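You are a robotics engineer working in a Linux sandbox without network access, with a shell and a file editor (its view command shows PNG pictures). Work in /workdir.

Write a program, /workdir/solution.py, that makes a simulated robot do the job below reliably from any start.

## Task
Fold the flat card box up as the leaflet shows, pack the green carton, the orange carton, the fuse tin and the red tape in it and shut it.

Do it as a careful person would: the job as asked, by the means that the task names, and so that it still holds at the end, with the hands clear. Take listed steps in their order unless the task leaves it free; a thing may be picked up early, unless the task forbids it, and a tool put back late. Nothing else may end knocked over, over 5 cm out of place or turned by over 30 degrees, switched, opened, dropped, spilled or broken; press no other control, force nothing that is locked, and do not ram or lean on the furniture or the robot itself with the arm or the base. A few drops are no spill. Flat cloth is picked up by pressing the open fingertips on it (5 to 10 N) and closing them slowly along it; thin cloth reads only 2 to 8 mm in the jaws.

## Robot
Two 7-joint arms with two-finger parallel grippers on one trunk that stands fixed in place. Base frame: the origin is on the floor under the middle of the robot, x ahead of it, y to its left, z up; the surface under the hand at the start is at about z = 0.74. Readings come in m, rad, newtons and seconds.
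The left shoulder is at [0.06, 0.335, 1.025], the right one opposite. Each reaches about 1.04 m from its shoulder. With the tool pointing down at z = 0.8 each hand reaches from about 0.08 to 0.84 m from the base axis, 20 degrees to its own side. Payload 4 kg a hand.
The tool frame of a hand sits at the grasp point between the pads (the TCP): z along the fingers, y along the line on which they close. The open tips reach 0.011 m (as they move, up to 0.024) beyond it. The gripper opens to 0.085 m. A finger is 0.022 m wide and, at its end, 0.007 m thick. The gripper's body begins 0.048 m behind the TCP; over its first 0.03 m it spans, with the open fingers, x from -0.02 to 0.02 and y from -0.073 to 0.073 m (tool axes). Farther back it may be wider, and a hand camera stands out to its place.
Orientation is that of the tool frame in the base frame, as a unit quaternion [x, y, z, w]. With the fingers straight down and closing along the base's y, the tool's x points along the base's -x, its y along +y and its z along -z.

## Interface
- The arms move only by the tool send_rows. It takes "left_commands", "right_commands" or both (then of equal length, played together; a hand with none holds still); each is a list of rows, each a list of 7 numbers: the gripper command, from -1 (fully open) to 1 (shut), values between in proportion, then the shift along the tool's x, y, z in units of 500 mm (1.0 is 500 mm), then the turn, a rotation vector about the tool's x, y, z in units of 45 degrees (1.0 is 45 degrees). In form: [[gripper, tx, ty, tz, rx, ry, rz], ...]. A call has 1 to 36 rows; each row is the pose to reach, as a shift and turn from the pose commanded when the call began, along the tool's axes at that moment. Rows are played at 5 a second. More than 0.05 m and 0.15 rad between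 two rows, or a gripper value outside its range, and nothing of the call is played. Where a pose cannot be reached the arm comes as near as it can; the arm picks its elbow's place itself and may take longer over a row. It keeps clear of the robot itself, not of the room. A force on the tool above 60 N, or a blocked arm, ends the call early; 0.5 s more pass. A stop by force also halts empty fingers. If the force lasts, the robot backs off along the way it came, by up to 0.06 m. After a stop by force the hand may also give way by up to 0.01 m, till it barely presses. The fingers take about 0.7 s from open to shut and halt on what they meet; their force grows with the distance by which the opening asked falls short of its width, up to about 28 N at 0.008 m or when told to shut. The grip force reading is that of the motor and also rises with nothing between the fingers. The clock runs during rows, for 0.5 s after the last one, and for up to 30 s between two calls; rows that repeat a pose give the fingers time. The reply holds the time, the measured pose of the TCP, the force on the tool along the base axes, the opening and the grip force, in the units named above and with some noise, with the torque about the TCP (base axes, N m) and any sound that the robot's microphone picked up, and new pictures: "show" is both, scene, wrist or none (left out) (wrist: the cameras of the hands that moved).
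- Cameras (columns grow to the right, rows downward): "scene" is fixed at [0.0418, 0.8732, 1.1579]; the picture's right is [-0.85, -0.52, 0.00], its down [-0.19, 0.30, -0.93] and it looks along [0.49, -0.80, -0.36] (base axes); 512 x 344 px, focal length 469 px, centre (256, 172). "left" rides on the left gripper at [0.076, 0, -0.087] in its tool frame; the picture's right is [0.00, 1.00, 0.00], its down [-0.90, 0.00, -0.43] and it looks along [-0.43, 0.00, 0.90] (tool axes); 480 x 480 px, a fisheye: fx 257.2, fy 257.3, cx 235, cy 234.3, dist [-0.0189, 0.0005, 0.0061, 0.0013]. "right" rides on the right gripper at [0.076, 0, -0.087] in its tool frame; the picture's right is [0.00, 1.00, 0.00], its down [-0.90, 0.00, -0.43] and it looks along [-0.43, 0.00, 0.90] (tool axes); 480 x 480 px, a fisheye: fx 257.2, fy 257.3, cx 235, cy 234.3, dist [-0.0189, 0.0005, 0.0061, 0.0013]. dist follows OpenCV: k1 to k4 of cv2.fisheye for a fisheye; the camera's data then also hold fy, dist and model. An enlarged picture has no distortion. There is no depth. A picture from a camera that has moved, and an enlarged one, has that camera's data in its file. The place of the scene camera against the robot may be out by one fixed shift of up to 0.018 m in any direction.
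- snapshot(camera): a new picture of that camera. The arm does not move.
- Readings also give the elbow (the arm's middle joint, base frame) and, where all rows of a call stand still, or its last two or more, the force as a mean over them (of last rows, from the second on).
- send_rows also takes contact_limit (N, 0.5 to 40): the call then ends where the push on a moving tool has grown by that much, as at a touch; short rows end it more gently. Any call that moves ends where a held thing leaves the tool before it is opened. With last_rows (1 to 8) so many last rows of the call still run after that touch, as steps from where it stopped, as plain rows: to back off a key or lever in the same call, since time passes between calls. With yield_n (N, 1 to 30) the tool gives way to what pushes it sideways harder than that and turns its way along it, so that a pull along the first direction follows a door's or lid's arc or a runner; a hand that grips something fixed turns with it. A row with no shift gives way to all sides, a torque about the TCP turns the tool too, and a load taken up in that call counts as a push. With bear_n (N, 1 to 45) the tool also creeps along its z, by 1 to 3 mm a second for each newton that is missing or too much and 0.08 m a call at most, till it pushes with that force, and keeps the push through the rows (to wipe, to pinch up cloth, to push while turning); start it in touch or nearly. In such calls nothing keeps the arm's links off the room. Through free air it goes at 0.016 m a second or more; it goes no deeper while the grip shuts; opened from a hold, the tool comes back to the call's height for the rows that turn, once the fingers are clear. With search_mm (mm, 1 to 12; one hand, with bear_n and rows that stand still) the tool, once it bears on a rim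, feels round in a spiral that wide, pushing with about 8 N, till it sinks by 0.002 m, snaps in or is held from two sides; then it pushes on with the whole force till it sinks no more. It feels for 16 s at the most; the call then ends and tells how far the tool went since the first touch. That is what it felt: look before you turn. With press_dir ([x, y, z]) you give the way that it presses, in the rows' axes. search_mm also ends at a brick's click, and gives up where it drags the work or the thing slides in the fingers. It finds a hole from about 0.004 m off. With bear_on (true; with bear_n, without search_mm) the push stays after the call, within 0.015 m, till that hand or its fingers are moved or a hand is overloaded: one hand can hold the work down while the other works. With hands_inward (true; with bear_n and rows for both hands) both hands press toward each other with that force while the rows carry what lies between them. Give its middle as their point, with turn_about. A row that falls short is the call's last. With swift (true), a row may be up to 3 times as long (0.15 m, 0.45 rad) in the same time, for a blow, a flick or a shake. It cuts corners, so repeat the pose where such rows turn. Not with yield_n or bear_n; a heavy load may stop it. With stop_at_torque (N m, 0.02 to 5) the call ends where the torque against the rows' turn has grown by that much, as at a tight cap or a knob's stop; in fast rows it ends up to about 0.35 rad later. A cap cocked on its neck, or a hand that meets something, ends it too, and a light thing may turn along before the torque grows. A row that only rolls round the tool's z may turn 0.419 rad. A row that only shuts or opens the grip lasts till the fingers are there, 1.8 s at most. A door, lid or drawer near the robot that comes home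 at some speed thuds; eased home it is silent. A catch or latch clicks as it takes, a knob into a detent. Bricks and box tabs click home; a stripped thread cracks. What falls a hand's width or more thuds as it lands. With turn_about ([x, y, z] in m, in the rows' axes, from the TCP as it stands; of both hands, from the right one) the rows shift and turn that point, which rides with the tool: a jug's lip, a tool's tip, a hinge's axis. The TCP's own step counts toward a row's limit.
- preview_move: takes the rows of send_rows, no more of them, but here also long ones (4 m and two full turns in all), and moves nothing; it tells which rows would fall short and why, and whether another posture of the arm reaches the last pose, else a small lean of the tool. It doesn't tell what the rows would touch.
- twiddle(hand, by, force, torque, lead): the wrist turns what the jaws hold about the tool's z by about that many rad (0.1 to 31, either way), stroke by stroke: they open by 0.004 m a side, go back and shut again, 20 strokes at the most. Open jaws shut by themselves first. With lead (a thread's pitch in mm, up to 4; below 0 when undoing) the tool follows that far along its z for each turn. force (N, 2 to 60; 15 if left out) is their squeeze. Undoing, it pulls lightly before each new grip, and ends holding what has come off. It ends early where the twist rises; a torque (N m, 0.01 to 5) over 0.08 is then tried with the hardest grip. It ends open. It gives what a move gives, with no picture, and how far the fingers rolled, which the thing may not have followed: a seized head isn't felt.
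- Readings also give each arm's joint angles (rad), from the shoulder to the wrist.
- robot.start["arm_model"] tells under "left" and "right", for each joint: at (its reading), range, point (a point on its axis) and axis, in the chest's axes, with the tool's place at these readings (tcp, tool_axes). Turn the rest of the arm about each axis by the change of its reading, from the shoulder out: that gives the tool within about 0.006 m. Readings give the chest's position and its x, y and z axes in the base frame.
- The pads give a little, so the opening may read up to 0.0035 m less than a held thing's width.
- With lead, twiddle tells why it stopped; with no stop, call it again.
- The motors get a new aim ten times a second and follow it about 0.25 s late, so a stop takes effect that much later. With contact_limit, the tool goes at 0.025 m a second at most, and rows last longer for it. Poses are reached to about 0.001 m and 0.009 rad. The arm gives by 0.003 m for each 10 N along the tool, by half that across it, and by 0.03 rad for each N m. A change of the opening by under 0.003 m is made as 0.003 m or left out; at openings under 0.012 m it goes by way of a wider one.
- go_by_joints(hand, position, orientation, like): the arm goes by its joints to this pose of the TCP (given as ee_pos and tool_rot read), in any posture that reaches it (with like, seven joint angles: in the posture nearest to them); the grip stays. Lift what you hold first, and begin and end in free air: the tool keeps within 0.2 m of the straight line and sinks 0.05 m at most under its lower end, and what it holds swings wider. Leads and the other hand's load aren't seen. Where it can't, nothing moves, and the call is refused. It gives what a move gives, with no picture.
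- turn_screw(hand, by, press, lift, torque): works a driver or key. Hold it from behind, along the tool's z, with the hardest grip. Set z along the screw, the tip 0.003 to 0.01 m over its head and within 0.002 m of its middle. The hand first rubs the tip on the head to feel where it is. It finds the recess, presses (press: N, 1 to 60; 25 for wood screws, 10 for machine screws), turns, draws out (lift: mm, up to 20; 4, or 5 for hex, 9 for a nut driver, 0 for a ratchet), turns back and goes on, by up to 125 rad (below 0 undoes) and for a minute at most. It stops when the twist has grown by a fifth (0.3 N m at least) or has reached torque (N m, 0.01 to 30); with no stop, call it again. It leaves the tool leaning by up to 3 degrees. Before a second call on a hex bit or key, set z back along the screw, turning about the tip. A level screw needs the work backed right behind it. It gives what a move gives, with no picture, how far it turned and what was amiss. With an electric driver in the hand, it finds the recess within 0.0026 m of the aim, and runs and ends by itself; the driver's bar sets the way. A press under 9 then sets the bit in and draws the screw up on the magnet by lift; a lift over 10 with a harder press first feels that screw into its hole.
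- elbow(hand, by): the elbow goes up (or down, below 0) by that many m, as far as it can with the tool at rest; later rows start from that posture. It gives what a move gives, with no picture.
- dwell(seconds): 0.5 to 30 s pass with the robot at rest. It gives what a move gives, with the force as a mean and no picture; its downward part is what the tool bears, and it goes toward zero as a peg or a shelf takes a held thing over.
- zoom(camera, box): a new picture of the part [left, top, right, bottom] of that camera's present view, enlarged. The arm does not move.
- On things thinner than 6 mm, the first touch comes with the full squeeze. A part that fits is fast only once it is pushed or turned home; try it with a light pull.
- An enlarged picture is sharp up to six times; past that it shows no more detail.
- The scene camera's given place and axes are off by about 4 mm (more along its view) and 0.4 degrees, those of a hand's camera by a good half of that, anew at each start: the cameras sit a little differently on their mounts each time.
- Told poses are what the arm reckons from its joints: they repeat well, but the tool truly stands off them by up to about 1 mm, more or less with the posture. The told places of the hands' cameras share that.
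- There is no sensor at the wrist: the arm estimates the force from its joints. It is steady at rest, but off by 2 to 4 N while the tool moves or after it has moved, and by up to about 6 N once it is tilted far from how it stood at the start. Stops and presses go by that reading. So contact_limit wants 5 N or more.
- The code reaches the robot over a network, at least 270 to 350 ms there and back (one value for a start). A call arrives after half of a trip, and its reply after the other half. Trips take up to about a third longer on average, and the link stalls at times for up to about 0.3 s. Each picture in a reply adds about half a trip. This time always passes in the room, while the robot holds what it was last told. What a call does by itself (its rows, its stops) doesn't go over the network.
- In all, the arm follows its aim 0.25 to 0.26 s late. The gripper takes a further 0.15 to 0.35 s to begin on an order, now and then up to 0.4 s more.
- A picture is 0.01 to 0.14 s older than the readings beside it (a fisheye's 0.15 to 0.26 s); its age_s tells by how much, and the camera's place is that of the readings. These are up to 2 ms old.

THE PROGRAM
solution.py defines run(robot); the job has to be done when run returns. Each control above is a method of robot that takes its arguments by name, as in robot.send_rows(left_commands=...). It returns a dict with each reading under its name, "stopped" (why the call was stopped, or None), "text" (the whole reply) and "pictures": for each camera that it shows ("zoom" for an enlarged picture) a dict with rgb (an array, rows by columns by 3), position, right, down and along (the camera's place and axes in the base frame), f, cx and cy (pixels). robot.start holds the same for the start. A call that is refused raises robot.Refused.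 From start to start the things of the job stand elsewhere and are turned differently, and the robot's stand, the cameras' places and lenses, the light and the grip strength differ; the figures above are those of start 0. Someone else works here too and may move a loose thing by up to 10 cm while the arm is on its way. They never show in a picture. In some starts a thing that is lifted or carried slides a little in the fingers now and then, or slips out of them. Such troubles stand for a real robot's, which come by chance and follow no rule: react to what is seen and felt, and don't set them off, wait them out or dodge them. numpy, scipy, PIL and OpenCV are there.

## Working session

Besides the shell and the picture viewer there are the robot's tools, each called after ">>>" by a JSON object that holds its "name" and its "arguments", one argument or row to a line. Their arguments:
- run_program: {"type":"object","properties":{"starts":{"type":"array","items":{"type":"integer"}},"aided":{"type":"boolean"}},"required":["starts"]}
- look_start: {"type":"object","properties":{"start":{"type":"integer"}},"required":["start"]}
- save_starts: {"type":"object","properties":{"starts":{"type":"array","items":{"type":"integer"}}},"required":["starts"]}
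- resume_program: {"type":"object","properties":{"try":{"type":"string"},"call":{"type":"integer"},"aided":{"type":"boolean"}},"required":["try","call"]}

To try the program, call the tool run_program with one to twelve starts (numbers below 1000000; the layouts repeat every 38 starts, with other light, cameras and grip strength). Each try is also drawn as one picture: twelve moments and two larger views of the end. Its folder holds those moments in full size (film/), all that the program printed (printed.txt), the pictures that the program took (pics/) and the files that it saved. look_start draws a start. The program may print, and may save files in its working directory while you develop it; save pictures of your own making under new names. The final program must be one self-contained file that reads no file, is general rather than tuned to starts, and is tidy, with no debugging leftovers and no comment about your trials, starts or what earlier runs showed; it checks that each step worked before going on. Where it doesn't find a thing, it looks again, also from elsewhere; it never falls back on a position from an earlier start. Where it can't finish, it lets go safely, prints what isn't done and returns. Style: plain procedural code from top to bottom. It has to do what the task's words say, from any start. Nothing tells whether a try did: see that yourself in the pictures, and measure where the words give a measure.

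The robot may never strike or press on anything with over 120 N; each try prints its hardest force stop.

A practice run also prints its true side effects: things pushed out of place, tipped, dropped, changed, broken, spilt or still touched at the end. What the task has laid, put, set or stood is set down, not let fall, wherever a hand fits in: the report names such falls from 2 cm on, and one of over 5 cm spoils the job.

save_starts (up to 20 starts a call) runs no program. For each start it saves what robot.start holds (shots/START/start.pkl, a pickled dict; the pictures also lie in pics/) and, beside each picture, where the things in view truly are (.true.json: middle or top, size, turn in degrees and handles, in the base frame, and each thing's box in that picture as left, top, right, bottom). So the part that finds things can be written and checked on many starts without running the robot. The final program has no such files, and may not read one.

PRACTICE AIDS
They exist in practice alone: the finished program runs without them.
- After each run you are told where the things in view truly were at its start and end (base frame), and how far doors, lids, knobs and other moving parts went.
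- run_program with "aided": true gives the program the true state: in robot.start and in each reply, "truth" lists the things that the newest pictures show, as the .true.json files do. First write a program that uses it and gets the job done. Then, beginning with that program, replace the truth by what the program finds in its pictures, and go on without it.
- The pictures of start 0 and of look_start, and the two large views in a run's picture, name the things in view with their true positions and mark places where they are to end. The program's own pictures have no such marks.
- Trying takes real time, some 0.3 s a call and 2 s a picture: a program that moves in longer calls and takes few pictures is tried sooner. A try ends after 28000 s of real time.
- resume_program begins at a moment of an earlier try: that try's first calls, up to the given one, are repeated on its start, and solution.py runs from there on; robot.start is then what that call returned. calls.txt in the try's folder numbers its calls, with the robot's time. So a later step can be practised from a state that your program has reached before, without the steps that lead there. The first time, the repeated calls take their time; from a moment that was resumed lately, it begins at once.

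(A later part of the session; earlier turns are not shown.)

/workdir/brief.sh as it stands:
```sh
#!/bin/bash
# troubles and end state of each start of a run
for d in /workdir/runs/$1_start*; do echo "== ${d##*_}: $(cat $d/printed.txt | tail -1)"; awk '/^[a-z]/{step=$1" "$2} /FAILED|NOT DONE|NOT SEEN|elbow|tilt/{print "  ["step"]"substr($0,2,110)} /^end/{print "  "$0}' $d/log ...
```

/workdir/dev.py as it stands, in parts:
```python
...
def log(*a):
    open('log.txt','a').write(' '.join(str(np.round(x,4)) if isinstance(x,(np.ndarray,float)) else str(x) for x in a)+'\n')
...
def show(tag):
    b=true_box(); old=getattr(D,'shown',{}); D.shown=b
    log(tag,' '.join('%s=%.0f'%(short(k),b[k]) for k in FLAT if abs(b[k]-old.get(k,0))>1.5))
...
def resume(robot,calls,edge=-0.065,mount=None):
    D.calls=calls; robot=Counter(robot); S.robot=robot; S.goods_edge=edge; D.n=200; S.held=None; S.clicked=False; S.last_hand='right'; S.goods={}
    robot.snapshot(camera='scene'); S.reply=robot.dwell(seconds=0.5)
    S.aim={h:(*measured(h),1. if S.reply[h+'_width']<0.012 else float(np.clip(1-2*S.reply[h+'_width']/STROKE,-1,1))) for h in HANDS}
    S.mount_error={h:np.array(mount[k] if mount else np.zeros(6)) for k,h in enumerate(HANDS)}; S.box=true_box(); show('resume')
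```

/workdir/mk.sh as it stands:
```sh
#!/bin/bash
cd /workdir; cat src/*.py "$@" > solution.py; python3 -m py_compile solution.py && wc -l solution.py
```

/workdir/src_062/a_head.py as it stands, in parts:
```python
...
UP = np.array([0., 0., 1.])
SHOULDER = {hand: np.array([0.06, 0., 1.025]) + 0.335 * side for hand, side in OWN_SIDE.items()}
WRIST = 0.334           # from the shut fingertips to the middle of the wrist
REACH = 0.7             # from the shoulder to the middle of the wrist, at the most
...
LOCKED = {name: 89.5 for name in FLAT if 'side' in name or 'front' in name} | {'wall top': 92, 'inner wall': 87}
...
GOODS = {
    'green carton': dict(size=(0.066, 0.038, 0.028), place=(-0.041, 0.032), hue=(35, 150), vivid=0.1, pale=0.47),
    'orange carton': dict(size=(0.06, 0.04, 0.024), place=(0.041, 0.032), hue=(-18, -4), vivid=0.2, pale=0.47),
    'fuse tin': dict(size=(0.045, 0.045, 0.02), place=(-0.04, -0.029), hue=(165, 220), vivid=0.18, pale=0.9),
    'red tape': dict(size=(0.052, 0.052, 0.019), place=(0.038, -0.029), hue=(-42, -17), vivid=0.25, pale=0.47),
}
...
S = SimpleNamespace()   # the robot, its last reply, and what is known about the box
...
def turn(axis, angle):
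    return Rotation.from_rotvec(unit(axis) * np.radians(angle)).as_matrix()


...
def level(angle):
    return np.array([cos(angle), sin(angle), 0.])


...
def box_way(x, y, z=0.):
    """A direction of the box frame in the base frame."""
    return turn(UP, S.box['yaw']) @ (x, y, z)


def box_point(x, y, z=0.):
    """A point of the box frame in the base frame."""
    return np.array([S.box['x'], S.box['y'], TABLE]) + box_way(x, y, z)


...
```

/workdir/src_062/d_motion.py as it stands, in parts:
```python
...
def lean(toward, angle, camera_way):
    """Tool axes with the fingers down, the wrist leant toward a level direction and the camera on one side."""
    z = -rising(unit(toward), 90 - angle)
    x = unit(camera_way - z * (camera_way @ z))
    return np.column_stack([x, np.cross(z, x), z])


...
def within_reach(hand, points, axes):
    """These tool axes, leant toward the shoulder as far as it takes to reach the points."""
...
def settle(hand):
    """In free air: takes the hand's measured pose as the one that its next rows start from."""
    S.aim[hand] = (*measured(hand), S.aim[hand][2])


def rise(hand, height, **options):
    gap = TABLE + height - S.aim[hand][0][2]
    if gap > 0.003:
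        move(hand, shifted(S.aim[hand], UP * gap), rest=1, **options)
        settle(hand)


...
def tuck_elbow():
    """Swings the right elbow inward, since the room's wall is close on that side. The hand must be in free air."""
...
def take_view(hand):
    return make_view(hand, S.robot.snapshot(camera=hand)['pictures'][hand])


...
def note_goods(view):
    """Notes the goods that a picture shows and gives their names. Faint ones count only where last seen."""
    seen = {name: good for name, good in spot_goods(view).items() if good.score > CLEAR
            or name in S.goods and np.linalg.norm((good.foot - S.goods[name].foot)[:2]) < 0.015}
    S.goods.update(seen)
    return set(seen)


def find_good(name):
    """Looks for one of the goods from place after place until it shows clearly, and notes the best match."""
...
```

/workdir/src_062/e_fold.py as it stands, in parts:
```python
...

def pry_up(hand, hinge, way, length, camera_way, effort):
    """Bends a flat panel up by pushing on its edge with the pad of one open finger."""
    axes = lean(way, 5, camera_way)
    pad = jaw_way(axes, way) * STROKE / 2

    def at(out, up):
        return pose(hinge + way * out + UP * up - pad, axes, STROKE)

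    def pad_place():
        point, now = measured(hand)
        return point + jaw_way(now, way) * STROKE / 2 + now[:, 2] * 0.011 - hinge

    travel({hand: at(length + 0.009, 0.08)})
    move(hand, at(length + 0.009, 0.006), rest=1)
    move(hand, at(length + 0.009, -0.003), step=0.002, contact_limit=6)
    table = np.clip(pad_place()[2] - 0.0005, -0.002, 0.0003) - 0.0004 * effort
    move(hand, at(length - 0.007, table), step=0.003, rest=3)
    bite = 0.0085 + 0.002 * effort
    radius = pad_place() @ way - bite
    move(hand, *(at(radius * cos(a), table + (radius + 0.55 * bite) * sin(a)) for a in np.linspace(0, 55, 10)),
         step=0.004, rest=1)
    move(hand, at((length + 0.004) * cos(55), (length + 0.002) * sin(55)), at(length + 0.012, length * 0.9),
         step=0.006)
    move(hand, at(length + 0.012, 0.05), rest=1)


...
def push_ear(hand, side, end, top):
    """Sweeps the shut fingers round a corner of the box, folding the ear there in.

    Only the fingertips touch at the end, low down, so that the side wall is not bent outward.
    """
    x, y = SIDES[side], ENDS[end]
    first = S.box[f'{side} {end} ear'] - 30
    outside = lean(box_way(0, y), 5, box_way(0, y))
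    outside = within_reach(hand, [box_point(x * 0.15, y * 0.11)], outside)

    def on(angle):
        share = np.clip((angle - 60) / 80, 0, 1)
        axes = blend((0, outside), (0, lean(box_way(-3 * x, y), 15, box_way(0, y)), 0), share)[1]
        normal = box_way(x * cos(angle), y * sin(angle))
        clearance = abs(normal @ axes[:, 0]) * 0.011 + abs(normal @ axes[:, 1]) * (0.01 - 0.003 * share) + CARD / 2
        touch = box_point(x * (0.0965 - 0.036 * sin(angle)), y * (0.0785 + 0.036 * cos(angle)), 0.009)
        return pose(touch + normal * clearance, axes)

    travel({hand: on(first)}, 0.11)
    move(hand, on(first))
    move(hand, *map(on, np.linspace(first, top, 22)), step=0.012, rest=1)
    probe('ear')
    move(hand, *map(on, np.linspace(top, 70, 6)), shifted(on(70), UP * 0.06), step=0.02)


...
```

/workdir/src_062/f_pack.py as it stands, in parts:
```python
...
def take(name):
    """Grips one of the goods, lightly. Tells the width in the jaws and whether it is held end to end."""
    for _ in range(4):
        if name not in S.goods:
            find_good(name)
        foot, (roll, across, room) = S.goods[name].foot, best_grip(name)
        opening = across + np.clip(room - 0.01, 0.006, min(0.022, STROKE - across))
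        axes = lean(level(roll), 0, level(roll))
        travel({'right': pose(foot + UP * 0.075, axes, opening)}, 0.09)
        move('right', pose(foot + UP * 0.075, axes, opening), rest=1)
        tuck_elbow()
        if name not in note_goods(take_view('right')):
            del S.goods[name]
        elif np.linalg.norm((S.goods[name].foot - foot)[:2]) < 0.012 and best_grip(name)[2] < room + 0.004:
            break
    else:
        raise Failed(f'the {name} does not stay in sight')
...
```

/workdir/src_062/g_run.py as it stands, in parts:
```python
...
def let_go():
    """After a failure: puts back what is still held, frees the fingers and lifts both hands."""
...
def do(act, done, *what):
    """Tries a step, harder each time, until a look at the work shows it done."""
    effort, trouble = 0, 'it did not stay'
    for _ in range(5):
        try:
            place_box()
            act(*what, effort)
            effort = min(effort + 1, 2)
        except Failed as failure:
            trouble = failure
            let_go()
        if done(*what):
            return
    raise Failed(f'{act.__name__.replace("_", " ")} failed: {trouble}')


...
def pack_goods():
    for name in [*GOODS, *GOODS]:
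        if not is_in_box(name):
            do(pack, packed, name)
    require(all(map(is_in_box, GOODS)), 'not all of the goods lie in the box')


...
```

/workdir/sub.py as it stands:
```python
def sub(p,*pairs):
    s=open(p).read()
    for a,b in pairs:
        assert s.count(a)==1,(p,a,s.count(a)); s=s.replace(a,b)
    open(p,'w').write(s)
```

```bash
cd /workdir; ./brief.sh 063 14
```

```text
== start16: The box is folded, packed and shut.
  end FW=89 WT=94 IW=86 BW=87 lid=93 LF=87 LS=90 LFE=90 LBE=89 LLW=97 RS=90 RFE=90 RBE=89 RLW=98
== start18: The box is folded, packed and shut.
  [fold_side left] NOT DONE call 40
  end FW=89 WT=91 IW=88 BW=87 lid=92 LF=87 LS=89 LFE=90 LBE=89 LLW=98 RS=89 RFE=90 RBE=89 RLW=98
== start19: The box is folded, packed and shut.
  end FW=89 WT=91 IW=88 BW=87 lid=93 LF=86 LS=89 LFE=90 LBE=89 LLW=97 RS=89 RFE=90 RBE=89 RLW=98
== start20: The box is folded, packed and shut.
  [fold_side right] NOT DONE call 40
  end FW=89 WT=93 IW=86 BW=87 lid=93 LF=87 LS=90 LFE=90 LBE=89 LLW=98 RS=90 RFE=90 RBE=89 RLW=98
== start21: The box is folded, packed and shut.
  [fold_side left] NOT DONE call 38
  end FW=89 WT=93 IW=86 BW=87 lid=93 LF=87 LS=90 LFE=90 LBE=89 LLW=97 RS=90 RFE=90 RBE=89 RLW=98
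== start23: The box is folded, packed and shut.
  [fold_side right] NOT DONE call 72
  end FW=89 WT=93 IW=86 BW=87 lid=92 LF=87 LS=90 LFE=90 LBE=89 LLW=96 RS=90 RFE=90 RBE=89 RLW=98
== start24: The box is folded, packed and shut.
  end FW=89 WT=94 IW=86 BW=87 lid=93 LF=87 LS=90 LFE=90 LBE=89 LLW=98 RS=90 RFE=90 RBE=89 RLW=98
== start25: Not done: packing the goods, shutting the lid (stopped in row 2 (right hand): the arm was blocked (upper arm on something outside); the commanded pose is now the measured one).
  [pack green]    elbow -0.431 [-1.196, -1.597]
  [pack green] FAILED a finger came down on top of something at the green carton call 271
  [pack green]    elbow -0.431 [-1.196, -1.606]
  [pack green] FAILED stopped in row 2 (right hand): the arm was blocked; the commanded pose is now the measured one call 27
  [pack green]    elbow -0.4311 [-1.196, -1.548]
  [pack green]    elbow -0.4311 [-1.196, -1.546]
  [pack green] FAILED stopped in row 2 (right hand): the arm was blocked (upper arm on something outside); the commanded pos
  [pack green]    elbow -0.42 [-1.196, -1.478]
  [pack green]    elbow -0.42 [-1.196, -1.478]
  [pack green] FAILED stopped in row 3 (right hand): the arm was blocked; the commanded pose is now the measured one call 27
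  [pack green]    elbow -0.43 [-1.196, -1.337]
  [pack green]    elbow -0.43 [-1.192, -1.335]
  end FW=89 WT=93 IW=86 BW=33 LF=49 LS=90 LFE=90 LBE=95 LLW=97 RS=90 RFE=90 RBE=94 RLW=99
== start26: The box is folded, packed and shut.
  [fold_side right] NOT DONE call 69
  [lock_front call] FAILED the inner wall did not go down call 166
  [lock_front call] NOT DONE call 171
  [pack fuse] FAILED the fingers missed the fuse tin call 348
  [pack fuse] NOT DONE call 355
  end FW=89 WT=92 IW=87 BW=87 lid=93 LF=87 LS=89 LFE=90 LBE=89 LLW=97 RS=89 RFE=90 RBE=89 RLW=98
== start27: The box is folded, packed and shut.
  end FW=89 WT=93 IW=86 BW=87 lid=93 LF=87 LS=90 LFE=90 LBE=89 LLW=97 RS=90 RFE=90 RBE=89 RLW=98
== start28: The box is folded, packed and shut.
  [fold_side right] NOT DONE call 70
  end FW=89 WT=93 IW=86 BW=87 lid=92 LF=87 LS=90 LFE=90 LBE=89 LLW=98 RS=90 RFE=90 RBE=89 RLW=97
== start52: The box is folded, packed and shut.
  [fold_side right] NOT DONE call 69
  [fold_wing left] NOT DONE call 224
  [fold_wing right] NOT DONE call 266
  end FW=89 WT=93 IW=86 BW=87 lid=92 LF=87 LS=90 LFE=90 LBE=89 LLW=98 RS=90 RFE=90 RBE=89 RLW=98
```

```bash
cd /workdir; tail -40 runs/063_start25/log.txt; tail -25 runs/063_start25/calls.txt | cut -c1-220
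```

```text
  look23 r 0.78 e(0.4,-0.8,-0.3) (0.513,0.088,0) 
  look24 r 0.89 e(0.4,-0.1,-0.4) (0.521,0.041,0) 
  look25 r 0.88 e(-0.1,-1.0,-0.4) (0.521,0.041,0) 
  look26 l 0.92 e(0.1,0.2,-0.2)  LBE94/95 RBE93/94
fold_wing left call 183
  look27 r 0.94 e(-0.1,0.1,0.3) (0.519,0.038,0) 
  look28 l 0.94 e(-0.1,-0.1,0.1)  LLW97/99
fold_wing right call 204
  look29 r 0.95 e(-0.6,-0.8,-0.0) (0.517,0.036,0) 
  look30 l 0.94 e(-0.3,-0.5,-0.3)  RLW98/99
fold_flap call 225
  look31 r 0.93 e(-0.9,-0.4,-0.4) (0.518,0.035,1) 
  look32 l 0.91 e(-0.2,-0.4,-0.2)  LF50/49
raise_back call 245
  look33 r 0.89 e(0.5,-1.3,-0.3) (0.517,0.034,1) 
  look34 r 0.86 e(0.6,0.2,-0.4)  BW32/33 lid0/-0 LF47/49
pack green carton call 266
  goods35 R1.01(1,-0,-3) G1.00(0,-1,-3;1) O0.98(-1,1,-4;1) F0.95(2,-0,-5)
     elbow -0.431 [-1.196, -1.597]
     > the right upper arm leant on something, up to 28 N
   touch 15.1 F -0.1 w60.0 f0
  FAILED a finger came down on top of something at the green carton call 271
     elbow -0.431 [-1.196, -1.606]
     > the right upper arm leant on something, up to 14 N
  FAILED stopped in row 2 (right hand): the arm was blocked; the commanded pose is now the measured one call 273
     elbow -0.4311 [-1.196, -1.548]
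     > the right upper arm leant on something, up to 42 N | hardest press of base, trunk or arm so far: 32 N | stopped in row 2 (right hand): the arm was blocked; the commanded pose is now the measured one
     elbow -0.4311 [-1.196, -1.546]
     > the right upper arm leant on something, up to 5 N | hardest press of base, trunk or arm so far: 32 N
  FAILED stopped in row 2 (right hand): the arm was blocked (upper arm on something outside); the commanded pose is now the measured one call 275
     elbow -0.42 [-1.196, -1.478]
     > the right upper arm leant on something, up to 49 N | hardest press of base, trunk or arm so far: 43 N | stopped in row 2 (right hand): the arm was blocked (upper arm on something outside); the command
     elbow -0.42 [-1.196, -1.478]
     > hardest press of base, trunk or arm so far: 43 N
  FAILED stopped in row 3 (right hand): the arm was blocked; the commanded pose is now the measured one call 277
     elbow -0.43 [-1.196, -1.337]
     > the right upper arm leant on something, up to 15 N | hardest press of base, trunk or arm so far: 43 N | stopped in row 3 (right hand): the arm was blocked; the commanded pose is now the measured one
     elbow -0.43 [-1.192, -1.335]
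     > hardest press of base, trunk or arm so far: 43 N
end FW=89 WT=93 IW=86 BW=33 LF=49 LS=90 LFE=90 LBE=95 LLW=97 RS=90 RFE=90 RBE=94 RLW=99
254 611.2 s send_rows
255 613.3 s send_rows
256 614.5 s send_rows
257 615.9 s send_rows
258 619.2 s send_rows
259 621.4 s send_rows
260 628.6 s send_rows
261 631.2 s send_rows
262 632.4 s send_rows
263 634.0 s send_rows
264 636.0 s send_rows
265 638.6 s send_rows
266 638.9 s snapshot
267 646.7 s send_rows
268 647.9 s send_rows
269 648.2 s snapshot
270 651.3 s send_rows
271 654.4 s send_rows
272 656.6 s send_rows
273 657.7 s send_rows
274 659.5 s send_rows
275 661.4 s send_rows
276 663.6 s send_rows
277 664.9 s send_rows
278 667.4 s send_rows
```

View /workdir/runs/063_start25/film.png

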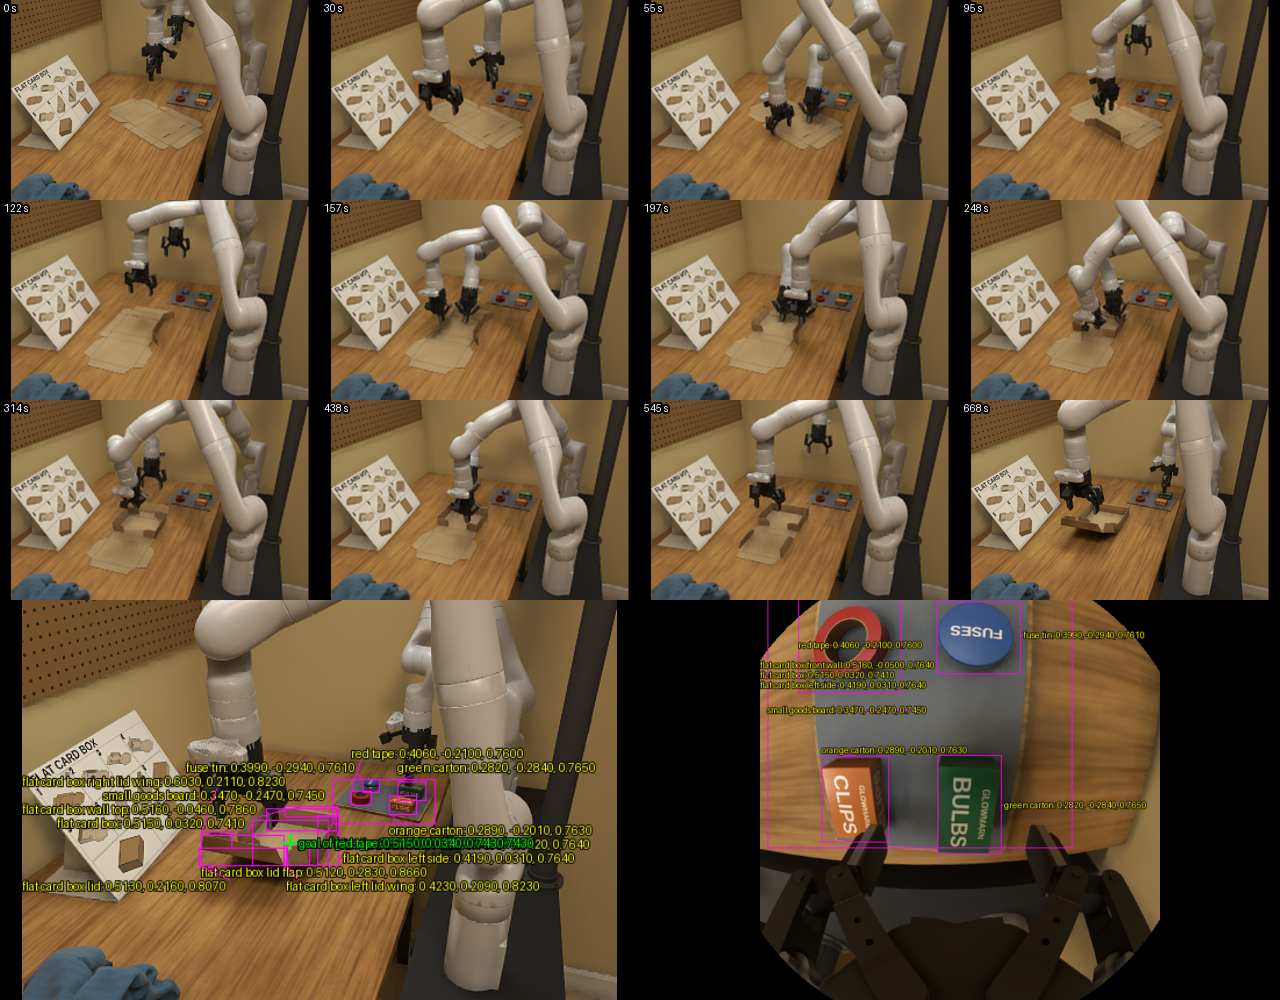

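```bash
cd /workdir; ls shots | head -50 | tr '\n' ' '; python3 - <<'E'
import json,glob,numpy as np,re,pickle
rows=[]
for d in sorted(glob.glob('shots/*'),key=lambda s:int(s.split('/')[-1]) if s.split('/')[-1].isdigit() else 0):
    T={}
    for f in glob.glob(d+'/pics/*.true.json')+glob.glob(d+'/*.true.json'):
        j=json.load(open(f))
        for t in (j if isinstance(j,list) else j.get('things',j.get('truth',[]))): T[t['name']]=t
    g=[(np.hypot(T[k]['centre'][0]-.06,T[k]['centre'][1]+.335),k,T[k]['centre'][:2],T[k]['yaw']) for k in ('green carton','orange carton','fuse tin','red tape') if k in T]
    if g: rows.append((min(g),d))
for r,d in sorted(rows)[:14]: print(d,round(r[0],3),r[1:])
s=pickle.load(open('shots/25/start.pkl','rb')); print(s['arm_model']['right'])
E
cat x5.py x4.py x3.py | head -80
```

```text
0 1 10 11 12 13 14 15 16 17 18 19 2 20 21 22 23 24 25 26 27 28 29 3 30 31 32 33 34 35 36 37 4 5 6 7 8 9 shots/25 0.228 ('green carton', [0.282, -0.284], 175.0)
shots/4 0.248 ('red tape', [0.285, -0.23], -156.0)
shots/10 0.256 ('red tape', [0.31, -0.281], -162.0)
shots/20 0.26 ('fuse tin', [0.296, -0.225], -46.0)
shots/8 0.263 ('orange carton', [0.323, -0.325], -88.0)
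shots/31 0.265 ('orange carton', [0.318, -0.276], -99.0)
shots/11 0.267 ('fuse tin', [0.305, -0.228], -46.0)
shots/12 0.271 ('orange carton', [0.302, -0.214], -155.0)
shots/28 0.272 ('green carton', [0.329, -0.295], -175.0)
shots/2 0.272 ('red tape', [0.3, -0.206], -145.0)
shots/13 0.276 ('red tape', [0.301, -0.201], -101.0)
shots/17 0.277 ('orange carton', [0.336, -0.355], -93.0)
shots/9 0.28 ('green carton', [0.318, -0.225], 128.0)
shots/36 0.284 ('green carton', [0.341, -0.297], 163.0)
{'at': [0.66131, 0.44035, 1.15227, 1.60483, -0.40963, 1.3638, -2.59967], 'range': [[-3.05433, 3.05433], [-2.19911, 2.19911], [-3.05433, 3.05433], [0.03491, 2.53073], [-3.05433, 3.05433], [-2.04204, 2.04204], [-3.05433, 3.05433]], 'point': [[0.06, -0.33, -0.1284], [0.0633, -0.3342, 0.0], [0.138, -0.2842, 0.1903], [0.2113, -0.2238, 0.3781], [0.3888, -0.3236, 0.3331], [0.4778, -0.3768, 0.3115], [0.4782, -0.3767, 0.1441]], 'axis': [[0.0, 0.0, 1.0], [-0.6142, 0.7892, 0.0], [-0.3364, -0.2618, -0.9046], [0.4027, 0.8283, -0.3895], [-0.8393, 0.5039, 0.2039], [0.5148, 0.8573, 0.0004], [-0.0017, 0.0005, 1.0]], 'slides': [False, False, False, False, False, False, False], 'tcp': [0.4784, -0.3768, 0.002], 'tool_axes': [[-1.0, -0.001, -0.0017], [-0.001, 1.0, -0.0005], [0.0017, -0.0005, -1.0]]}
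def run(robot):
    resume(robot,331,-0.12,[[2.1, -2.6, 3.0, -0.0, -0.1, -0.0],[0.1, -1.6, 1.7, 0.1, 0.2, 0.1]])
    S.box.update(LOCKED); S.goods_edge=S.box['y']-0.135
    note_goods(inspect('right'))
    try:
        pack_goods(); do(pack,packed,'green carton'); do(pack,packed,'fuse tin'); do(pack,packed,'red tape'); do(pack,packed,'orange carton')
    except Failed as e: let_go()
    show('end')
def run(robot):
    resume(robot,351,-0.11,MOUNT); D.probe=True
    S.box["y"]+=ERR; S.box.update(LOCKED); S.box.update({s+' lid wing':98 for s in SIDES})
    global tuck_flap
    good=tuck_flap
    def tuck_flap(gape,flap):
        move('right', *(on_flap(gape, flap + (103 - flap) * t, 0.001 + 0.007 * t) for t in np.linspace(0, 1, 8)),step=0.006, rest=1)
        move('right', *(on_flap(a, 103, 0.008) for a in np.linspace(gape, SH, 8)), step=0.006, rest=1)
        move('right', on_flap(SH, 103, -0.012), step=0.006); probe('shallow'); globals()['tuck_flap']=good
    try:
        do(shut_lid,lid_shut)
    except Failed as e: log('GAVE UP',e)
def run(robot):
    resume(robot,351,-0.11,MOUNT); D.probe=True
    S.box["y"]+=ERR; S.box.update(LOCKED); S.box.update({s+' lid wing':98 for s in SIDES})
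    try:
        shut_lid(0); lid_shut(); show('end')
    except Failed as e: log('GAVE UP',e)
```

```bash
cd /workdir; grep -h "elbow\|tuck\|leant" runs/063_start*/log.txt runs/056_start*/log.txt | sort | uniq -c | sort -rn | head -40; grep -n "cal " runs/063_start25/log.txt; sed -n '/^lock_front/,/^fold_ears/p' runs/063_start26/log.txt;  sed -n '/^pack fuse/,/^pack red/p' runs/063_start26/log.txt
```

```text
      2      elbow -0.42 [-1.196, -1.478]
      1      tuck (0.175, -0.296) -> 0.888 -0.2232
      1      tuck (0.136, -0.305) -> 0.901 -0.2278
      1      tuck (0.113, -0.1299) -> 0.667 -0.0639
      1      tuck (0.101, -0.159) -> 0.597 -0.0951
      1      tuck (0.087, -0.1262) -> 0.557 -0.072
      1      tuck (0.084, -0.118) -> 0.562 -0.0619
      1      tuck (0.054, -0.301) -> 0.801 -0.2272
      1      tuck (0.051, -0.304) -> 0.798 -0.23
      1      tuck (0.04, -0.1269) -> 0.614 -0.058
      1      tuck (0.024, -0.1342) -> 0.553 -0.0719
      1      tuck (0.014, -0.1649) -> 0.586 -0.0922
      1      tuck (0.007, -0.1339) -> 0.548 -0.0719
      1      tuck (-2.011, -0.1739) -> 0.995 -0.217
      1      tuck (-1.96, -0.1391) -> 0.977 -0.193
      1      tuck (-0.33, -0.1829) -> 0.511 -0.083
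      1      tuck (-0.325, -0.1809) -> 0.52 -0.081
      1      tuck (-0.288, -0.1568) -> 0.494 -0.0709
      1      tuck (-0.262, -0.1829) -> 0.541 -0.0841
      1      tuck (-0.248, -0.1569) -> 0.527 -0.068
      1      tuck (-0.246, -0.1549) -> 0.527 -0.0672
      1      tuck (-0.243, -0.161) -> 0.511 -0.0781
      1      tuck (-0.229, -0.1621) -> 0.531 -0.0718
      1      tuck (-0.225, -0.173) -> 0.524 -0.0871
      1      tuck (-0.211, -0.217) -> 0.56 -0.1109
      1      tuck (-0.119, -0.3419) -> 0.894 -0.2481
      1      tuck (-0.098, -0.146) -> 0.527 -0.0758
      1      tuck (-0.091, -0.1789) -> 0.56 -0.1011
      1      tuck (-0.037, -0.137) -> 0.539 -0.0698
      1      tuck (-0.033, -0.1353) -> 0.543 -0.0701
      1      elbow -0.4311 [-1.196, -1.548]
      1      elbow -0.4311 [-1.196, -1.546]
      1      elbow -0.431 [-1.196, -1.606]
      1      elbow -0.431 [-1.196, -1.597]
      1      elbow -0.43 [-1.196, -1.337]
      1      elbow -0.43 [-1.192, -1.335]
      1      > the right upper arm leant on something, up to 5 N | hardest press of base, trunk or arm so far: 32 N
      1      > the right upper arm leant on something, up to 49 N | hardest press of base, trunk or arm so far: 43 N | stopped in row 2 (right hand): the arm was blocked (upper arm on something outside); the command
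      1      > the right upper arm leant on something, up to 42 N | hardest press of base, trunk or arm so far: 32 N | stopped in row 2 (right hand): the arm was blocked; the commanded pose is now the measured one
      1      > the right upper arm leant on something, up to 28 N
2:cal True e(0.5,-0.1,-0.0) [1.1, 1.0, 1.0, 0.0, 0.1, 0.1] [0.4, 1.3, 0.7, 0.1, -0.1, -0.1]
lock_front call 147
  look23 l 0.73 e(-0.2,-0.7,0.2) (0.513,0.100,1) 
  FAILED the inner wall did not go down call 166
  look24 r 0.86 e(0.5,0.4,0.5)  FW52/48 WT51/48 IW36/44
  NOT DONE call 171
  look25 l 0.85 e(-0.3,0.1,0.5) (0.512,0.101,1) 
     > heard: click, click
  look26 r 0.94 e(-0.0,0.5,0.2)  FW90/89 WT93/93 IW85/86
fold_ears back 180 88 call 199
pack fuse tin call 342
  goods45 F0.90(-3,-1,-8) R0.63(-2,3,-6)
   touch 7.7 F 0.6 w67.2 f0
  FAILED the fingers missed the fuse tin call 348
  look46 r 0.89 e(0.1,0.8,0.2) (0.512,0.032,1) 
  goods46 O0.90(1,1,-3;-0) G0.90(0,1,-3;-0)
  goods47 R0.96(1,0,1) G0.96(0,2,-3;-2) F0.90(-2,-4,-10) O0.88(0,1,-3;1)
  NOT DONE call 355
  goods48 R0.99(0,2,-3) F0.91(-1,0,-3)
   touch 3.4 F 2.0 w67.2 f0
   took  w44.8 f18 roll 360
  look49 r 0.89 e(0.7,0.6,0.3) (0.512,0.032,1) 
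   touch -0.0 F 1.6 w44.8 f19
  look50 r 0.90 e(-0.2,0.8,0.3) (0.512,0.032,1) 
  goods50 F0.99(-1,1,-3) O0.91(1,1,-3;0) G0.89(-0,1,-3;-0)
pack red tape call 371
```

```bash
cd /workdir; for s in 18 20 21 23 26 28 52; do echo == $s; grep -B3 -A3 "NOT DONE" runs/063_start$s/log.txt | grep -v goods | cut -c1-110 | head -22; done
```

```text
== 18
fold_side left call 19
  look9 r 0.99 e(0.6,-0.5,-0.4) (0.454,0.130,1) 
  look10 l 0.99 e(1.0,0.4,-0.2)  LS9/3 LFE0/0 LBE0/0
  NOT DONE call 40
  look11 r 0.87 e(0.6,-0.4,-0.3) (0.453,0.129,-0) 
  look12 l 0.93 e(1.1,0.8,-0.1)  LS94/92 LFE-37/-42 LBE-42/-42
fold_side right call 61
== 20
fold_side right call 19
  look9 r 1.00 e(-0.3,-0.4,-0.6) (0.432,0.115,5) 
  look10 l 0.92 e(0.7,0.2,-0.6)  RS6/0 RFE0/0 RBE0/0
  NOT DONE call 40
  look11 r 0.86 e(0.2,-0.2,-1.0) (0.429,0.113,6) 
  look12 l 0.79 e(0.7,-0.4,-0.4)  RS94/91 RFE-40/-41 RBE-40/-41
fold_side left call 61
== 21
fold_side left call 17
  look9 r 0.95 e(-0.9,0.2,-0.5) (0.546,-0.002,-66) 
  look10 l 1.00 e(0.2,-0.9,-0.3)  LS0/3 LFE0/0 LBE0/0
  NOT DONE call 38
  look11 r 0.94 e(-0.3,0.0,-0.4) (0.545,-0.006,-67) 
  look12 l 0.96 e(0.6,-1.4,-0.3)  LS91/92 LFE-38/-42 LBE-43/-43
fold_side right call 59
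== 23
  look12 l 0.90 e(-1.2,0.1,0.2) (0.519,0.091,-0) 
  look13 r 0.94 e(-1.2,0.8,-0.0) (0.519,0.091,-0) 
  look14 l 0.91 e(-1.1,-0.0,0.2)  RS6/7 RFE0/0 RBE0/0
  NOT DONE call 72
  look15 r 0.94 e(-1.1,1.2,-0.1) (0.517,0.090,0) 
  look16 l 0.85 e(-1.5,-0.5,0.0)  RS92/91 RFE-40/-41 RBE-41/-41
fold_ears back 165 72 call 93
== 26
  look12 l 0.88 e(0.0,0.0,0.4) (0.520,0.103,0) 
  look13 r 0.96 e(0.5,0.8,0.2) (0.520,0.103,0) 
  look14 l 0.87 e(-0.2,-0.0,0.1)  RS14/13 RFE0/0 RBE0/0
  NOT DONE call 69
  look15 r 0.96 e(0.5,0.8,-0.1) (0.518,0.102,1) 
  look16 l 0.82 e(-0.5,0.3,0.2)  RS94/91 RFE-39/-41 RBE-40/-41
fold_ears back 165 72 call 90
--
  look23 l 0.73 e(-0.2,-0.7,0.2) (0.513,0.100,1) 
  FAILED the inner wall did not go down call 166
  look24 r 0.86 e(0.5,0.4,0.5)  FW52/48 WT51/48 IW36/44
  NOT DONE call 171
  look25 l 0.85 e(-0.3,0.1,0.5) (0.512,0.101,1) 
     > heard: click, click
  look26 r 0.94 e(-0.0,0.5,0.2)  FW90/89 WT93/93 IW85/86
--
  look46 r 0.89 e(0.1,0.8,0.2) (0.512,0.032,1) 
  NOT DONE call 355
   touch 3.4 F 2.0 w67.2 f0
   took  w44.8 f18 roll 360
== 28
  look12 l 0.96 e(0.7,1.7,-0.1) (0.521,0.087,-0) 
  look13 r 0.93 e(1.6,0.7,-0.1) (0.521,0.087,-0) 
  look14 l 0.94 e(0.4,1.5,-0.3)  RS30/14 RFE0/0 RBE0/0
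  NOT DONE call 70
  look15 r 0.77 e(1.6,0.9,-0.3) (0.519,0.086,0) 
  look16 l 0.87 e(0.5,1.3,-0.1)  RS91/91 RFE-39/-41 RBE-41/-41
fold_ears back 165 72 call 91
== 52
  look12 l 0.89 e(0.9,0.1,0.0) (0.520,0.090,0) 
  look13 r 0.91 e(0.2,-0.3,-0.1) (0.520,0.090,0) 
  look14 l 0.89 e(0.9,0.3,-0.1)  RS12/10 RFE0/0 RBE0/0
  NOT DONE call 69
  look15 r 0.92 e(0.4,0.6,-0.2) (0.518,0.088,1) 
  look16 l 0.87 e(0.8,-0.3,-0.1)  RS94/91 RFE-40/-40 RBE-40/-40
fold_ears back 165 72 call 90
--
fold_wing left call 203
  look29 r 0.94 e(0.5,0.2,-0.3) (0.516,0.037,1) 
  look30 l 0.95 e(0.9,1.0,0.3)  LLW9/2
  NOT DONE call 224
  look31 r 0.94 e(0.2,0.0,0.4) (0.514,0.035,0) 
  look32 l 0.96 e(0.4,1.1,0.1)  LLW98/100
fold_wing right call 245
  look33 r 0.92 e(-0.1,0.4,0.2) (0.511,0.032,0) 
  look34 l 0.95 e(1.4,0.8,-0.2)  RLW9/4
  NOT DONE call 266
  look35 r 0.92 e(0.6,-0.4,-0.2) (0.510,0.030,1) 
  look36 l 0.96 e(1.1,0.3,0.4)  RLW98/100
fold_flap call 287
```

```bash
cd /workdir; cat > x7.py <<'E'
def jl(tag): log(tag,np.round(S.reply['right_joint angles'],2),S.reply['right_elbow'],S.reply['right_ee_pos'])
def run(robot):
    resume(robot,271,-0.13,[[1.1, 1.0, 1.0, 0.0, 0.1, 0.1],[0.4, 1.3, 0.7, 0.1, -0.1, -0.1]])
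    jl('start')
    S.reply=S.robot.elbow(hand='right',by=0.2); jl('elbow up'); log(S.reply['text'][-300:]); settle('right')
    try: rise('right',0.16,step=0.02)
    except Failed: pass
    jl('risen')
    joints = S.reply['right_joint angles']
    S.reply = S.robot.go_by_joints(hand='right', position=S.reply['right_ee_pos'], orientation=S.reply['right_tool_rot'], like=[1., 0.6, 0.9, 1.5, -0.4, 1.3, joints[6]]); settle('right')
    jl('tucked')
E
./mk.sh dev.py x7.py
```

```text
1457 solution.py
```

>>> {"name": "resume_program", "arguments": {
  "try": "063_start25",
  "call": 271,
  "aided": true
}}

```text
start 25: the program ran to its end; ended at 663 s after 5 calls; force stops 0; side effects: none; picture: runs/064_start25/film.png
truly, at the start (base frame, m): flat card box middle [0.42, 0.044, 0.741], turned -116.0 degrees; green carton middle [0.282, -0.284, 0.765], turned 175.0 degrees; flat card box inside top [0.422, 0.044, 0.743], turned -116.0 degrees; orange carton middle [0.289, -0.201, 0.763], turned 175.0 degrees; fuse tin middle [0.399, -0.294, 0.761], turned 85.0 degrees; red tape middle [0.406, -0.21, 0.76], turned 85.0 degrees; flat card box back wall middle [0.514, -0.001, 0.741], turned to -0.0 degrees (shut 90.0, open 0.0); flat card box left side middle [0.472, 0.152, 0.741], turned to 0.0 degrees (shut 90.0, open 0.0); flat card box left back ear middle [0.565, 0.107, 0.741], turned to 0.0 degrees (shut 90.0, open 0.0); flat card box right side middle [0.369, -0.063, 0.741], turned to 0.0 degrees (shut 90.0, open 0.0); flat card box right back ear middle [0.462, -0.108, 0.741], turned to 0.0 degrees (shut 90.0, open 0.0); flat card box front wall middle [0.326, 0.089, 0.741], turned to -0.0 degrees (shut 90.0, open 0.0); flat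 card box lid middle [0.604, -0.044, 0.741], turned to 0.0 degrees (shut 90.0, open 0.0); flat card box wall top middle [0.303, 0.101, 0.741], turned to -0.0 degrees (shut 90.0, open 0.0); flat card box left front ear middle [0.376, 0.198, 0.741], turned to -0.0 degrees (shut 90.0, open 0.0); flat card box right front ear middle [0.273, -0.017, 0.741], turned to -0.0 degrees (shut 90.0, open 0.0)
truly, at the end (base frame, m): flat card box middle [0.515, 0.032, 0.741], turned 1.0 degrees; green carton middle [0.282, -0.284, 0.765], turned 175.0 degrees; flat card box inside top [0.515, 0.034, 0.743], turned 1.0 degrees; orange carton middle [0.289, -0.201, 0.763], turned 175.0 degrees; fuse tin middle [0.399, -0.294, 0.761], turned 85.0 degrees; red tape middle [0.406, -0.21, 0.76], turned 85.0 degrees; small goods board middle [0.347, -0.247, 0.745], turned 85.0 degrees; flat card box lid flap middle [0.512, 0.283, 0.866], turned to 48.7 degrees (shut 90.0, open 0.0); flat card box left lid wing middle [0.423, 0.209, 0.823], turned to 97.4 degrees (shut 90.0, open 0.0); flat card box lid middle [0.513, 0.216, 0.807], turned to -0.2 degrees (shut 90.0, open 0.0); flat card box right lid wing middle [0.603, 0.211, 0.823], turned to 98.7 degrees (shut 90.0, open 0.0); flat card box left front ear middle [0.448, -0.047, 0.764], turned to 89.6 degrees (shut 90.0, open 0.0); flat card box front wall middle [0.516, -0.05, 0.764], turned to 89.4 degrees (shut 90.0, open 0.0); flat card box wall top middle [0.516, -0.046, 0.786], turned to 92.7 degrees (shut 90.0, open 0.0); flat card box inner wall middle [0.516, -0.042, 0.764], turned to 86.4 degrees (shut 90.0, open 0.0); flat card box back wall middle [0.514, 0.133, 0.754], turned to 32.7 degrees (shut 90.0, open 0.0)
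truly, parts that move: flat card box back wall turns from 90 (shut) to 0 (open) degrees: -0 at the start, -0.1 to 32.7 on the way, 32.7 at the end; flat card box left side turns from 90 (shut) to 0 (open) degrees: 0 at the start, 0 to 160.9 on the way, 89.5 at the end; flat card box left back ear turns from 90 (shut) to 0 (open) degrees: 0 at the start, -78.7 to 172 on the way, 95 at the end; flat card box right side turns from 90 (shut) to 0 (open) degrees: 0 at the start, 0 to 160.2 on the way, 89.5 at the end; flat card box right back ear turns from 90 (shut) to 0 (open) degrees: 0 at the start, -76.4 to 172 on the way, 94.4 at the end; flat card box front wall turns from 90 (shut) to 0 (open) degrees: -0 at the start, -0 to 90.6 on the way, 89.4 at the end; flat card box lid turns from 90 (shut) to 0 (open) degrees: 0 at the start, -0.7 to 9.6 on the way, -0.2 at the end; flat card box wall top turns from 90 (shut) to 0 (open) degrees: -0 at the start, -0 to 118.7 on the way, 92.7 at the end
```

```bash
cd /workdir; cat runs/064_start25/log.txt | cut -c1-330
```

```text
resume FW=89 WT=93 IW=86 BW=33 LF=49 LFE=90 LLW=97 RLW=99
start [-0.4   0.62 -0.82  2.53  1.25  0.47 -1.6 ] [0.2799, -0.4309, 1.3691] [0.2831, -0.2844, 0.7818]
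elbow up [-0.38  0.61 -0.78  2.53  1.24  0.44 -1.58] [0.2768, -0.4238, 1.373] [0.2827, -0.2857, 0.7817]
2.531, 1.236, 0.445, -1.58]
right_elbow: [0.2768, -0.4238, 1.373]
right hand out of reach, approached as far as the arm can: row 1
the right upper arm leant on something, up to 13 N
chest position: [-0.0, 0.0001, 1.0248]
chest axes: [[1.0, 0.0, 0.0], [0.0, 1.0, 0.0], [0.0, 0.0, 1.0]]
stops so far: 1
  FAILED stopped in row 3 (right hand): the arm was blocked (upper arm on something outside); the commanded pose is now the measured one call 275
     elbow -0.4239 [-1.196, -1.401]
     > the right upper arm leant on something, up to 27 N | stopped in row 3 (right hand): the arm was blocked (upper arm on something outside); the commanded pose is now the measured one
risen [-0.42  0.55 -0.84  2.51  1.06  0.47 -1.4 ] [0.2531, -0.4239, 1.3871] [0.2838, -0.2822, 0.7989]
tucked [ 0.11  0.39 -0.13  2.52  0.26  0.23 -0.54] [0.2199, -0.317, 1.4142] [0.2843, -0.2822, 0.7986]
```

```bash
cd /workdir
python3 - <<'E'
import pickle
for n in (44,45,46,47,48):
    d=pickle.load(open('runs/063_start26/look%03d.pkl'%n,'rb')); t=d['T']['fuse tin']; print(n,t['centre'],t['foot_top_z'],t['tilt'],'fuse tin' in d['seen'],d['pic']['position'])
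E
sed -n 340,358p runs/063_start26/calls.txt; grep -n "within_reach\|REACH" src/*.py
```

```text
44 [0.5, -0.264, 0.761] [0.751, 0.771] 0 True [ 0.5117 -0.0083  0.9875]
45 [0.5, -0.264, 0.761] [0.751, 0.771] 0 True [ 0.5793 -0.2663  0.923 ]
46 [0.405, -0.292, 0.761] [0.751, 0.771] 0 True [ 0.5127 -0.0078  0.9876]
47 [0.405, -0.292, 0.761] [0.751, 0.771] 0 True [ 0.4909 -0.1881  1.0379]
48 [0.405, -0.292, 0.761] [0.751, 0.771] 0 True [ 0.4791 -0.2956  0.9199]
340 822.8 s send_rows
341 827.0 s send_rows
342 827.3 s snapshot
343 833.4 s send_rows
344 834.7 s send_rows
345 835.1 s snapshot
346 838.3 s send_rows
347 841.6 s send_rows
348 844.5 s send_rows
349 846.9 s send_rows
350 849.4 s send_rows
351 851.2 s send_rows
352 855.5 s send_rows
353 855.8 s snapshot
354 862.0 s send_rows
355 862.3 s snapshot
356 865.9 s send_rows
357 867.1 s send_rows
358 867.5 s snapshot
src/a_head.py:19:REACH = 0.7             # from the shoulder to the middle of the wrist, at the most
src/d_motion.py:35:def within_reach(hand, points, axes):
src/d_motion.py:40:        if np.linalg.norm(longest) < REACH:
src/d_motion.py:162:    return pose(point, within_reach(hand, [point], lean(way, 0, way)), STROKE)
src/e_fold.py:47:    axes = within_reach(hand, [outside + way * 0.007], lean(way, tilt, camera_way))
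src/e_fold.py:156:    outside = within_reach(hand, [box_point(x * 0.15, y * 0.11)], outside)
```

```bash
cd /workdir; python3 - <<'E'
from sub import sub
sub('src/a_head.py',("REACH = 0.7             # from the shoulder to the middle of the wrist, at the most",
 "REACH = (0.27, 0.7)     # from the shoulder to the middle of the wrist, at the least and at the most"))
sub('src/d_motion.py',('''def within_reach(hand, points, axes):
    """These tool axes, leant toward the shoulder as far as it takes to reach the points."""
    for _ in range(25):
        spans = np.array(points) - axes[:, 2] * WRIST - SHOULDER[hand]
        longest = max(spans, key=np.linalg.norm)
        if np.linalg.norm(longest) < REACH:
            break
        axes = turn(np.cross(longest, UP), 1) @ axes
    return axes
''','''def within_reach(hand, point, axes):
    """These tool axes, leant toward or away from the shoulder as far as it takes to reach a point."""
    for _ in range(25):
        span = point - axes[:, 2] * WRIST - SHOULDER[hand]
        too_far = np.linalg.norm(span) - np.clip(np.linalg.norm(span), *REACH)
        axes = turn(np.cross(span, UP), np.sign(too_far)) @ axes
    return axes
'''),("within_reach(hand, [point], ","within_reach(hand, point, "))
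sub('src/e_fold.py',("within_reach(hand, [outside + way * 0.007], ","within_reach(hand, outside + way * 0.007, "),
 ('''    outside = lean(box_way(0, y), 5, box_way(0, y))
    outside = within_reach(hand, [box_point(x * 0.15, y * 0.11)], outside)
''','''    outside = within_reach(hand, box_point(x * 0.15, y * 0.11), lean(box_way(0, y), 5, box_way(0, y)))
'''),("length, camera_way, effort)\n    fold_over","length, camera_way, effort + 1)\n    fold_over"))
sub('src/f_pack.py',("        axes = lean(level(roll), 0, level(roll))\n","        axes = within_reach('right', foot, lean(level(roll), 0, level(roll)))\n"))
sub('src/g_run.py',("""        except Failed:
            settle(hand)
    S.held = None""","""        except Failed as failure:
            settle(hand)
            if hand == 'right' and 'blocked' in str(failure):
                tuck_elbow()
    S.held = None"""))
E
cat > x7.py <<'E'
def run(robot):
    resume(robot,266,-0.13,[[1.1, 1.0, 1.0, 0.0, 0.1, 0.1],[0.4, 1.3, 0.7, 0.1, -0.1, -0.1]])
    S.box.update(LOCKED); S.goods_edge=S.box['y']-0.135
    for n in GOODS:
        if n not in S.goods: find_good(n)
    note_goods(take_view('right'))
    try: pack_goods()
    except Failed as e: let_go()
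    show('end')
E
./mk.sh dev.py x7.py
```

```text
1454 solution.py
```

>>> {"name": "resume_program", "arguments": {
  "try": "063_start25",
  "call": 266,
  "aided": true
}}

```text
start 25: the program ran to its end; ended at 807 s after 75 calls; force stops 0; side effects: none; picture: runs/065_start25/film.png
truly, at the start (base frame, m): flat card box middle [0.42, 0.044, 0.741], turned -116.0 degrees; green carton middle [0.282, -0.284, 0.765], turned 175.0 degrees; flat card box inside top [0.422, 0.044, 0.743], turned -116.0 degrees; orange carton middle [0.289, -0.201, 0.763], turned 175.0 degrees; fuse tin middle [0.399, -0.294, 0.761], turned 85.0 degrees; red tape middle [0.406, -0.21, 0.76], turned 85.0 degrees; flat card box back wall middle [0.514, -0.001, 0.741], turned to -0.0 degrees (shut 90.0, open 0.0); flat card box left side middle [0.472, 0.152, 0.741], turned to 0.0 degrees (shut 90.0, open 0.0); flat card box left back ear middle [0.565, 0.107, 0.741], turned to 0.0 degrees (shut 90.0, open 0.0); flat card box right side middle [0.369, -0.063, 0.741], turned to 0.0 degrees (shut 90.0, open 0.0); flat card box right back ear middle [0.462, -0.108, 0.741], turned to 0.0 degrees (shut 90.0, open 0.0); flat card box front wall middle [0.326, 0.089, 0.741], turned to -0.0 degrees (shut 90.0, open 0.0); flat card box lid middle [0.604, -0.044, 0.741], turned to 0.0 degrees (shut 90.0, open 0.0); flat card box wall top middle [0.303, 0.101, 0.741], turned to -0.0 degrees (shut 90.0, open 0.0); flat card box left front ear middle [0.376, 0.198, 0.741], turned to -0.0 degrees (shut 90.0, open 0.0); flat card box right front ear middle [0.273, -0.017, 0.741], turned to -0.0 degrees (shut 90.0, open 0.0)
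truly, at the end (base frame, m): flat card box middle [0.515, 0.032, 0.741], turned 1.0 degrees; green carton middle [0.475, 0.063, 0.757], turned -179.0 degrees; flat card box inside top [0.515, 0.034, 0.743], turned 1.0 degrees; orange carton middle [0.558, 0.065, 0.755], turned -179.0 degrees; fuse tin middle [0.476, 0.006, 0.753], turned 176.0 degrees; red tape middle [0.555, 0.004, 0.752], turned 176.0 degrees; flat card box right back ear middle [0.586, 0.109, 0.764], turned to 94.4 degrees (shut 90.0, open 0.0); flat card box left back ear middle [0.443, 0.107, 0.764], turned to 95.0 degrees (shut 90.0, open 0.0); flat card box back wall middle [0.514, 0.133, 0.754], turned to 32.7 degrees (shut 90.0, open 0.0); flat card box lid flap middle [0.512, 0.284, 0.866], turned to 48.7 degrees (shut 90.0, open 0.0); flat card box wall top middle [0.516, -0.046, 0.786], turned to 92.7 degrees (shut 90.0, open 0.0); flat card box right side middle [0.612, 0.034, 0.764], turned to 89.5 degrees (shut 90.0, open 0.0); flat card box left side middle [0.419, 0.031, 0.764], turned to 89.5 degrees (shut 90.0, open 0.0); flat card box inner wall middle [0.516, -0.042, 0.764], turned to 86.3 degrees (shut 90.0, open 0.0); flat card box lid middle [0.513, 0.216, 0.807], turned to -0.2 degrees (shut 90.0, open 0.0); flat card box front wall middle [0.516, -0.049, 0.764], turned to 89.4 degrees (shut 90.0, open 0.0)
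truly, parts that move: flat card box back wall turns from 90 (shut) to 0 (open) degrees: -0 at the start, -0.1 to 32.7 on the way, 32.7 at the end; flat card box left side turns from 90 (shut) to 0 (open) degrees: 0 at the start, 0 to 160.9 on the way, 89.5 at the end; flat card box left back ear turns from 90 (shut) to 0 (open) degrees: 0 at the start, -78.7 to 172 on the way, 95 at the end; flat card box right side turns from 90 (shut) to 0 (open) degrees: 0 at the start, 0 to 160.2 on the way, 89.5 at the end; flat card box right back ear turns from 90 (shut) to 0 (open) degrees: 0 at the start, -76.4 to 172 on the way, 94.4 at the end; flat card box front wall turns from 90 (shut) to 0 (open) degrees: -0 at the start, -0 to 90.6 on the way, 89.4 at the end; flat card box lid turns from 90 (shut) to 0 (open) degrees: 0 at the start, -0.7 to 9.6 on the way, -0.2 at the end; flat card box wall top turns from 90 (shut) to 0 (open) degrees: -0 at the start, -0 to 118.7 on the way, 92.7 at the end
```

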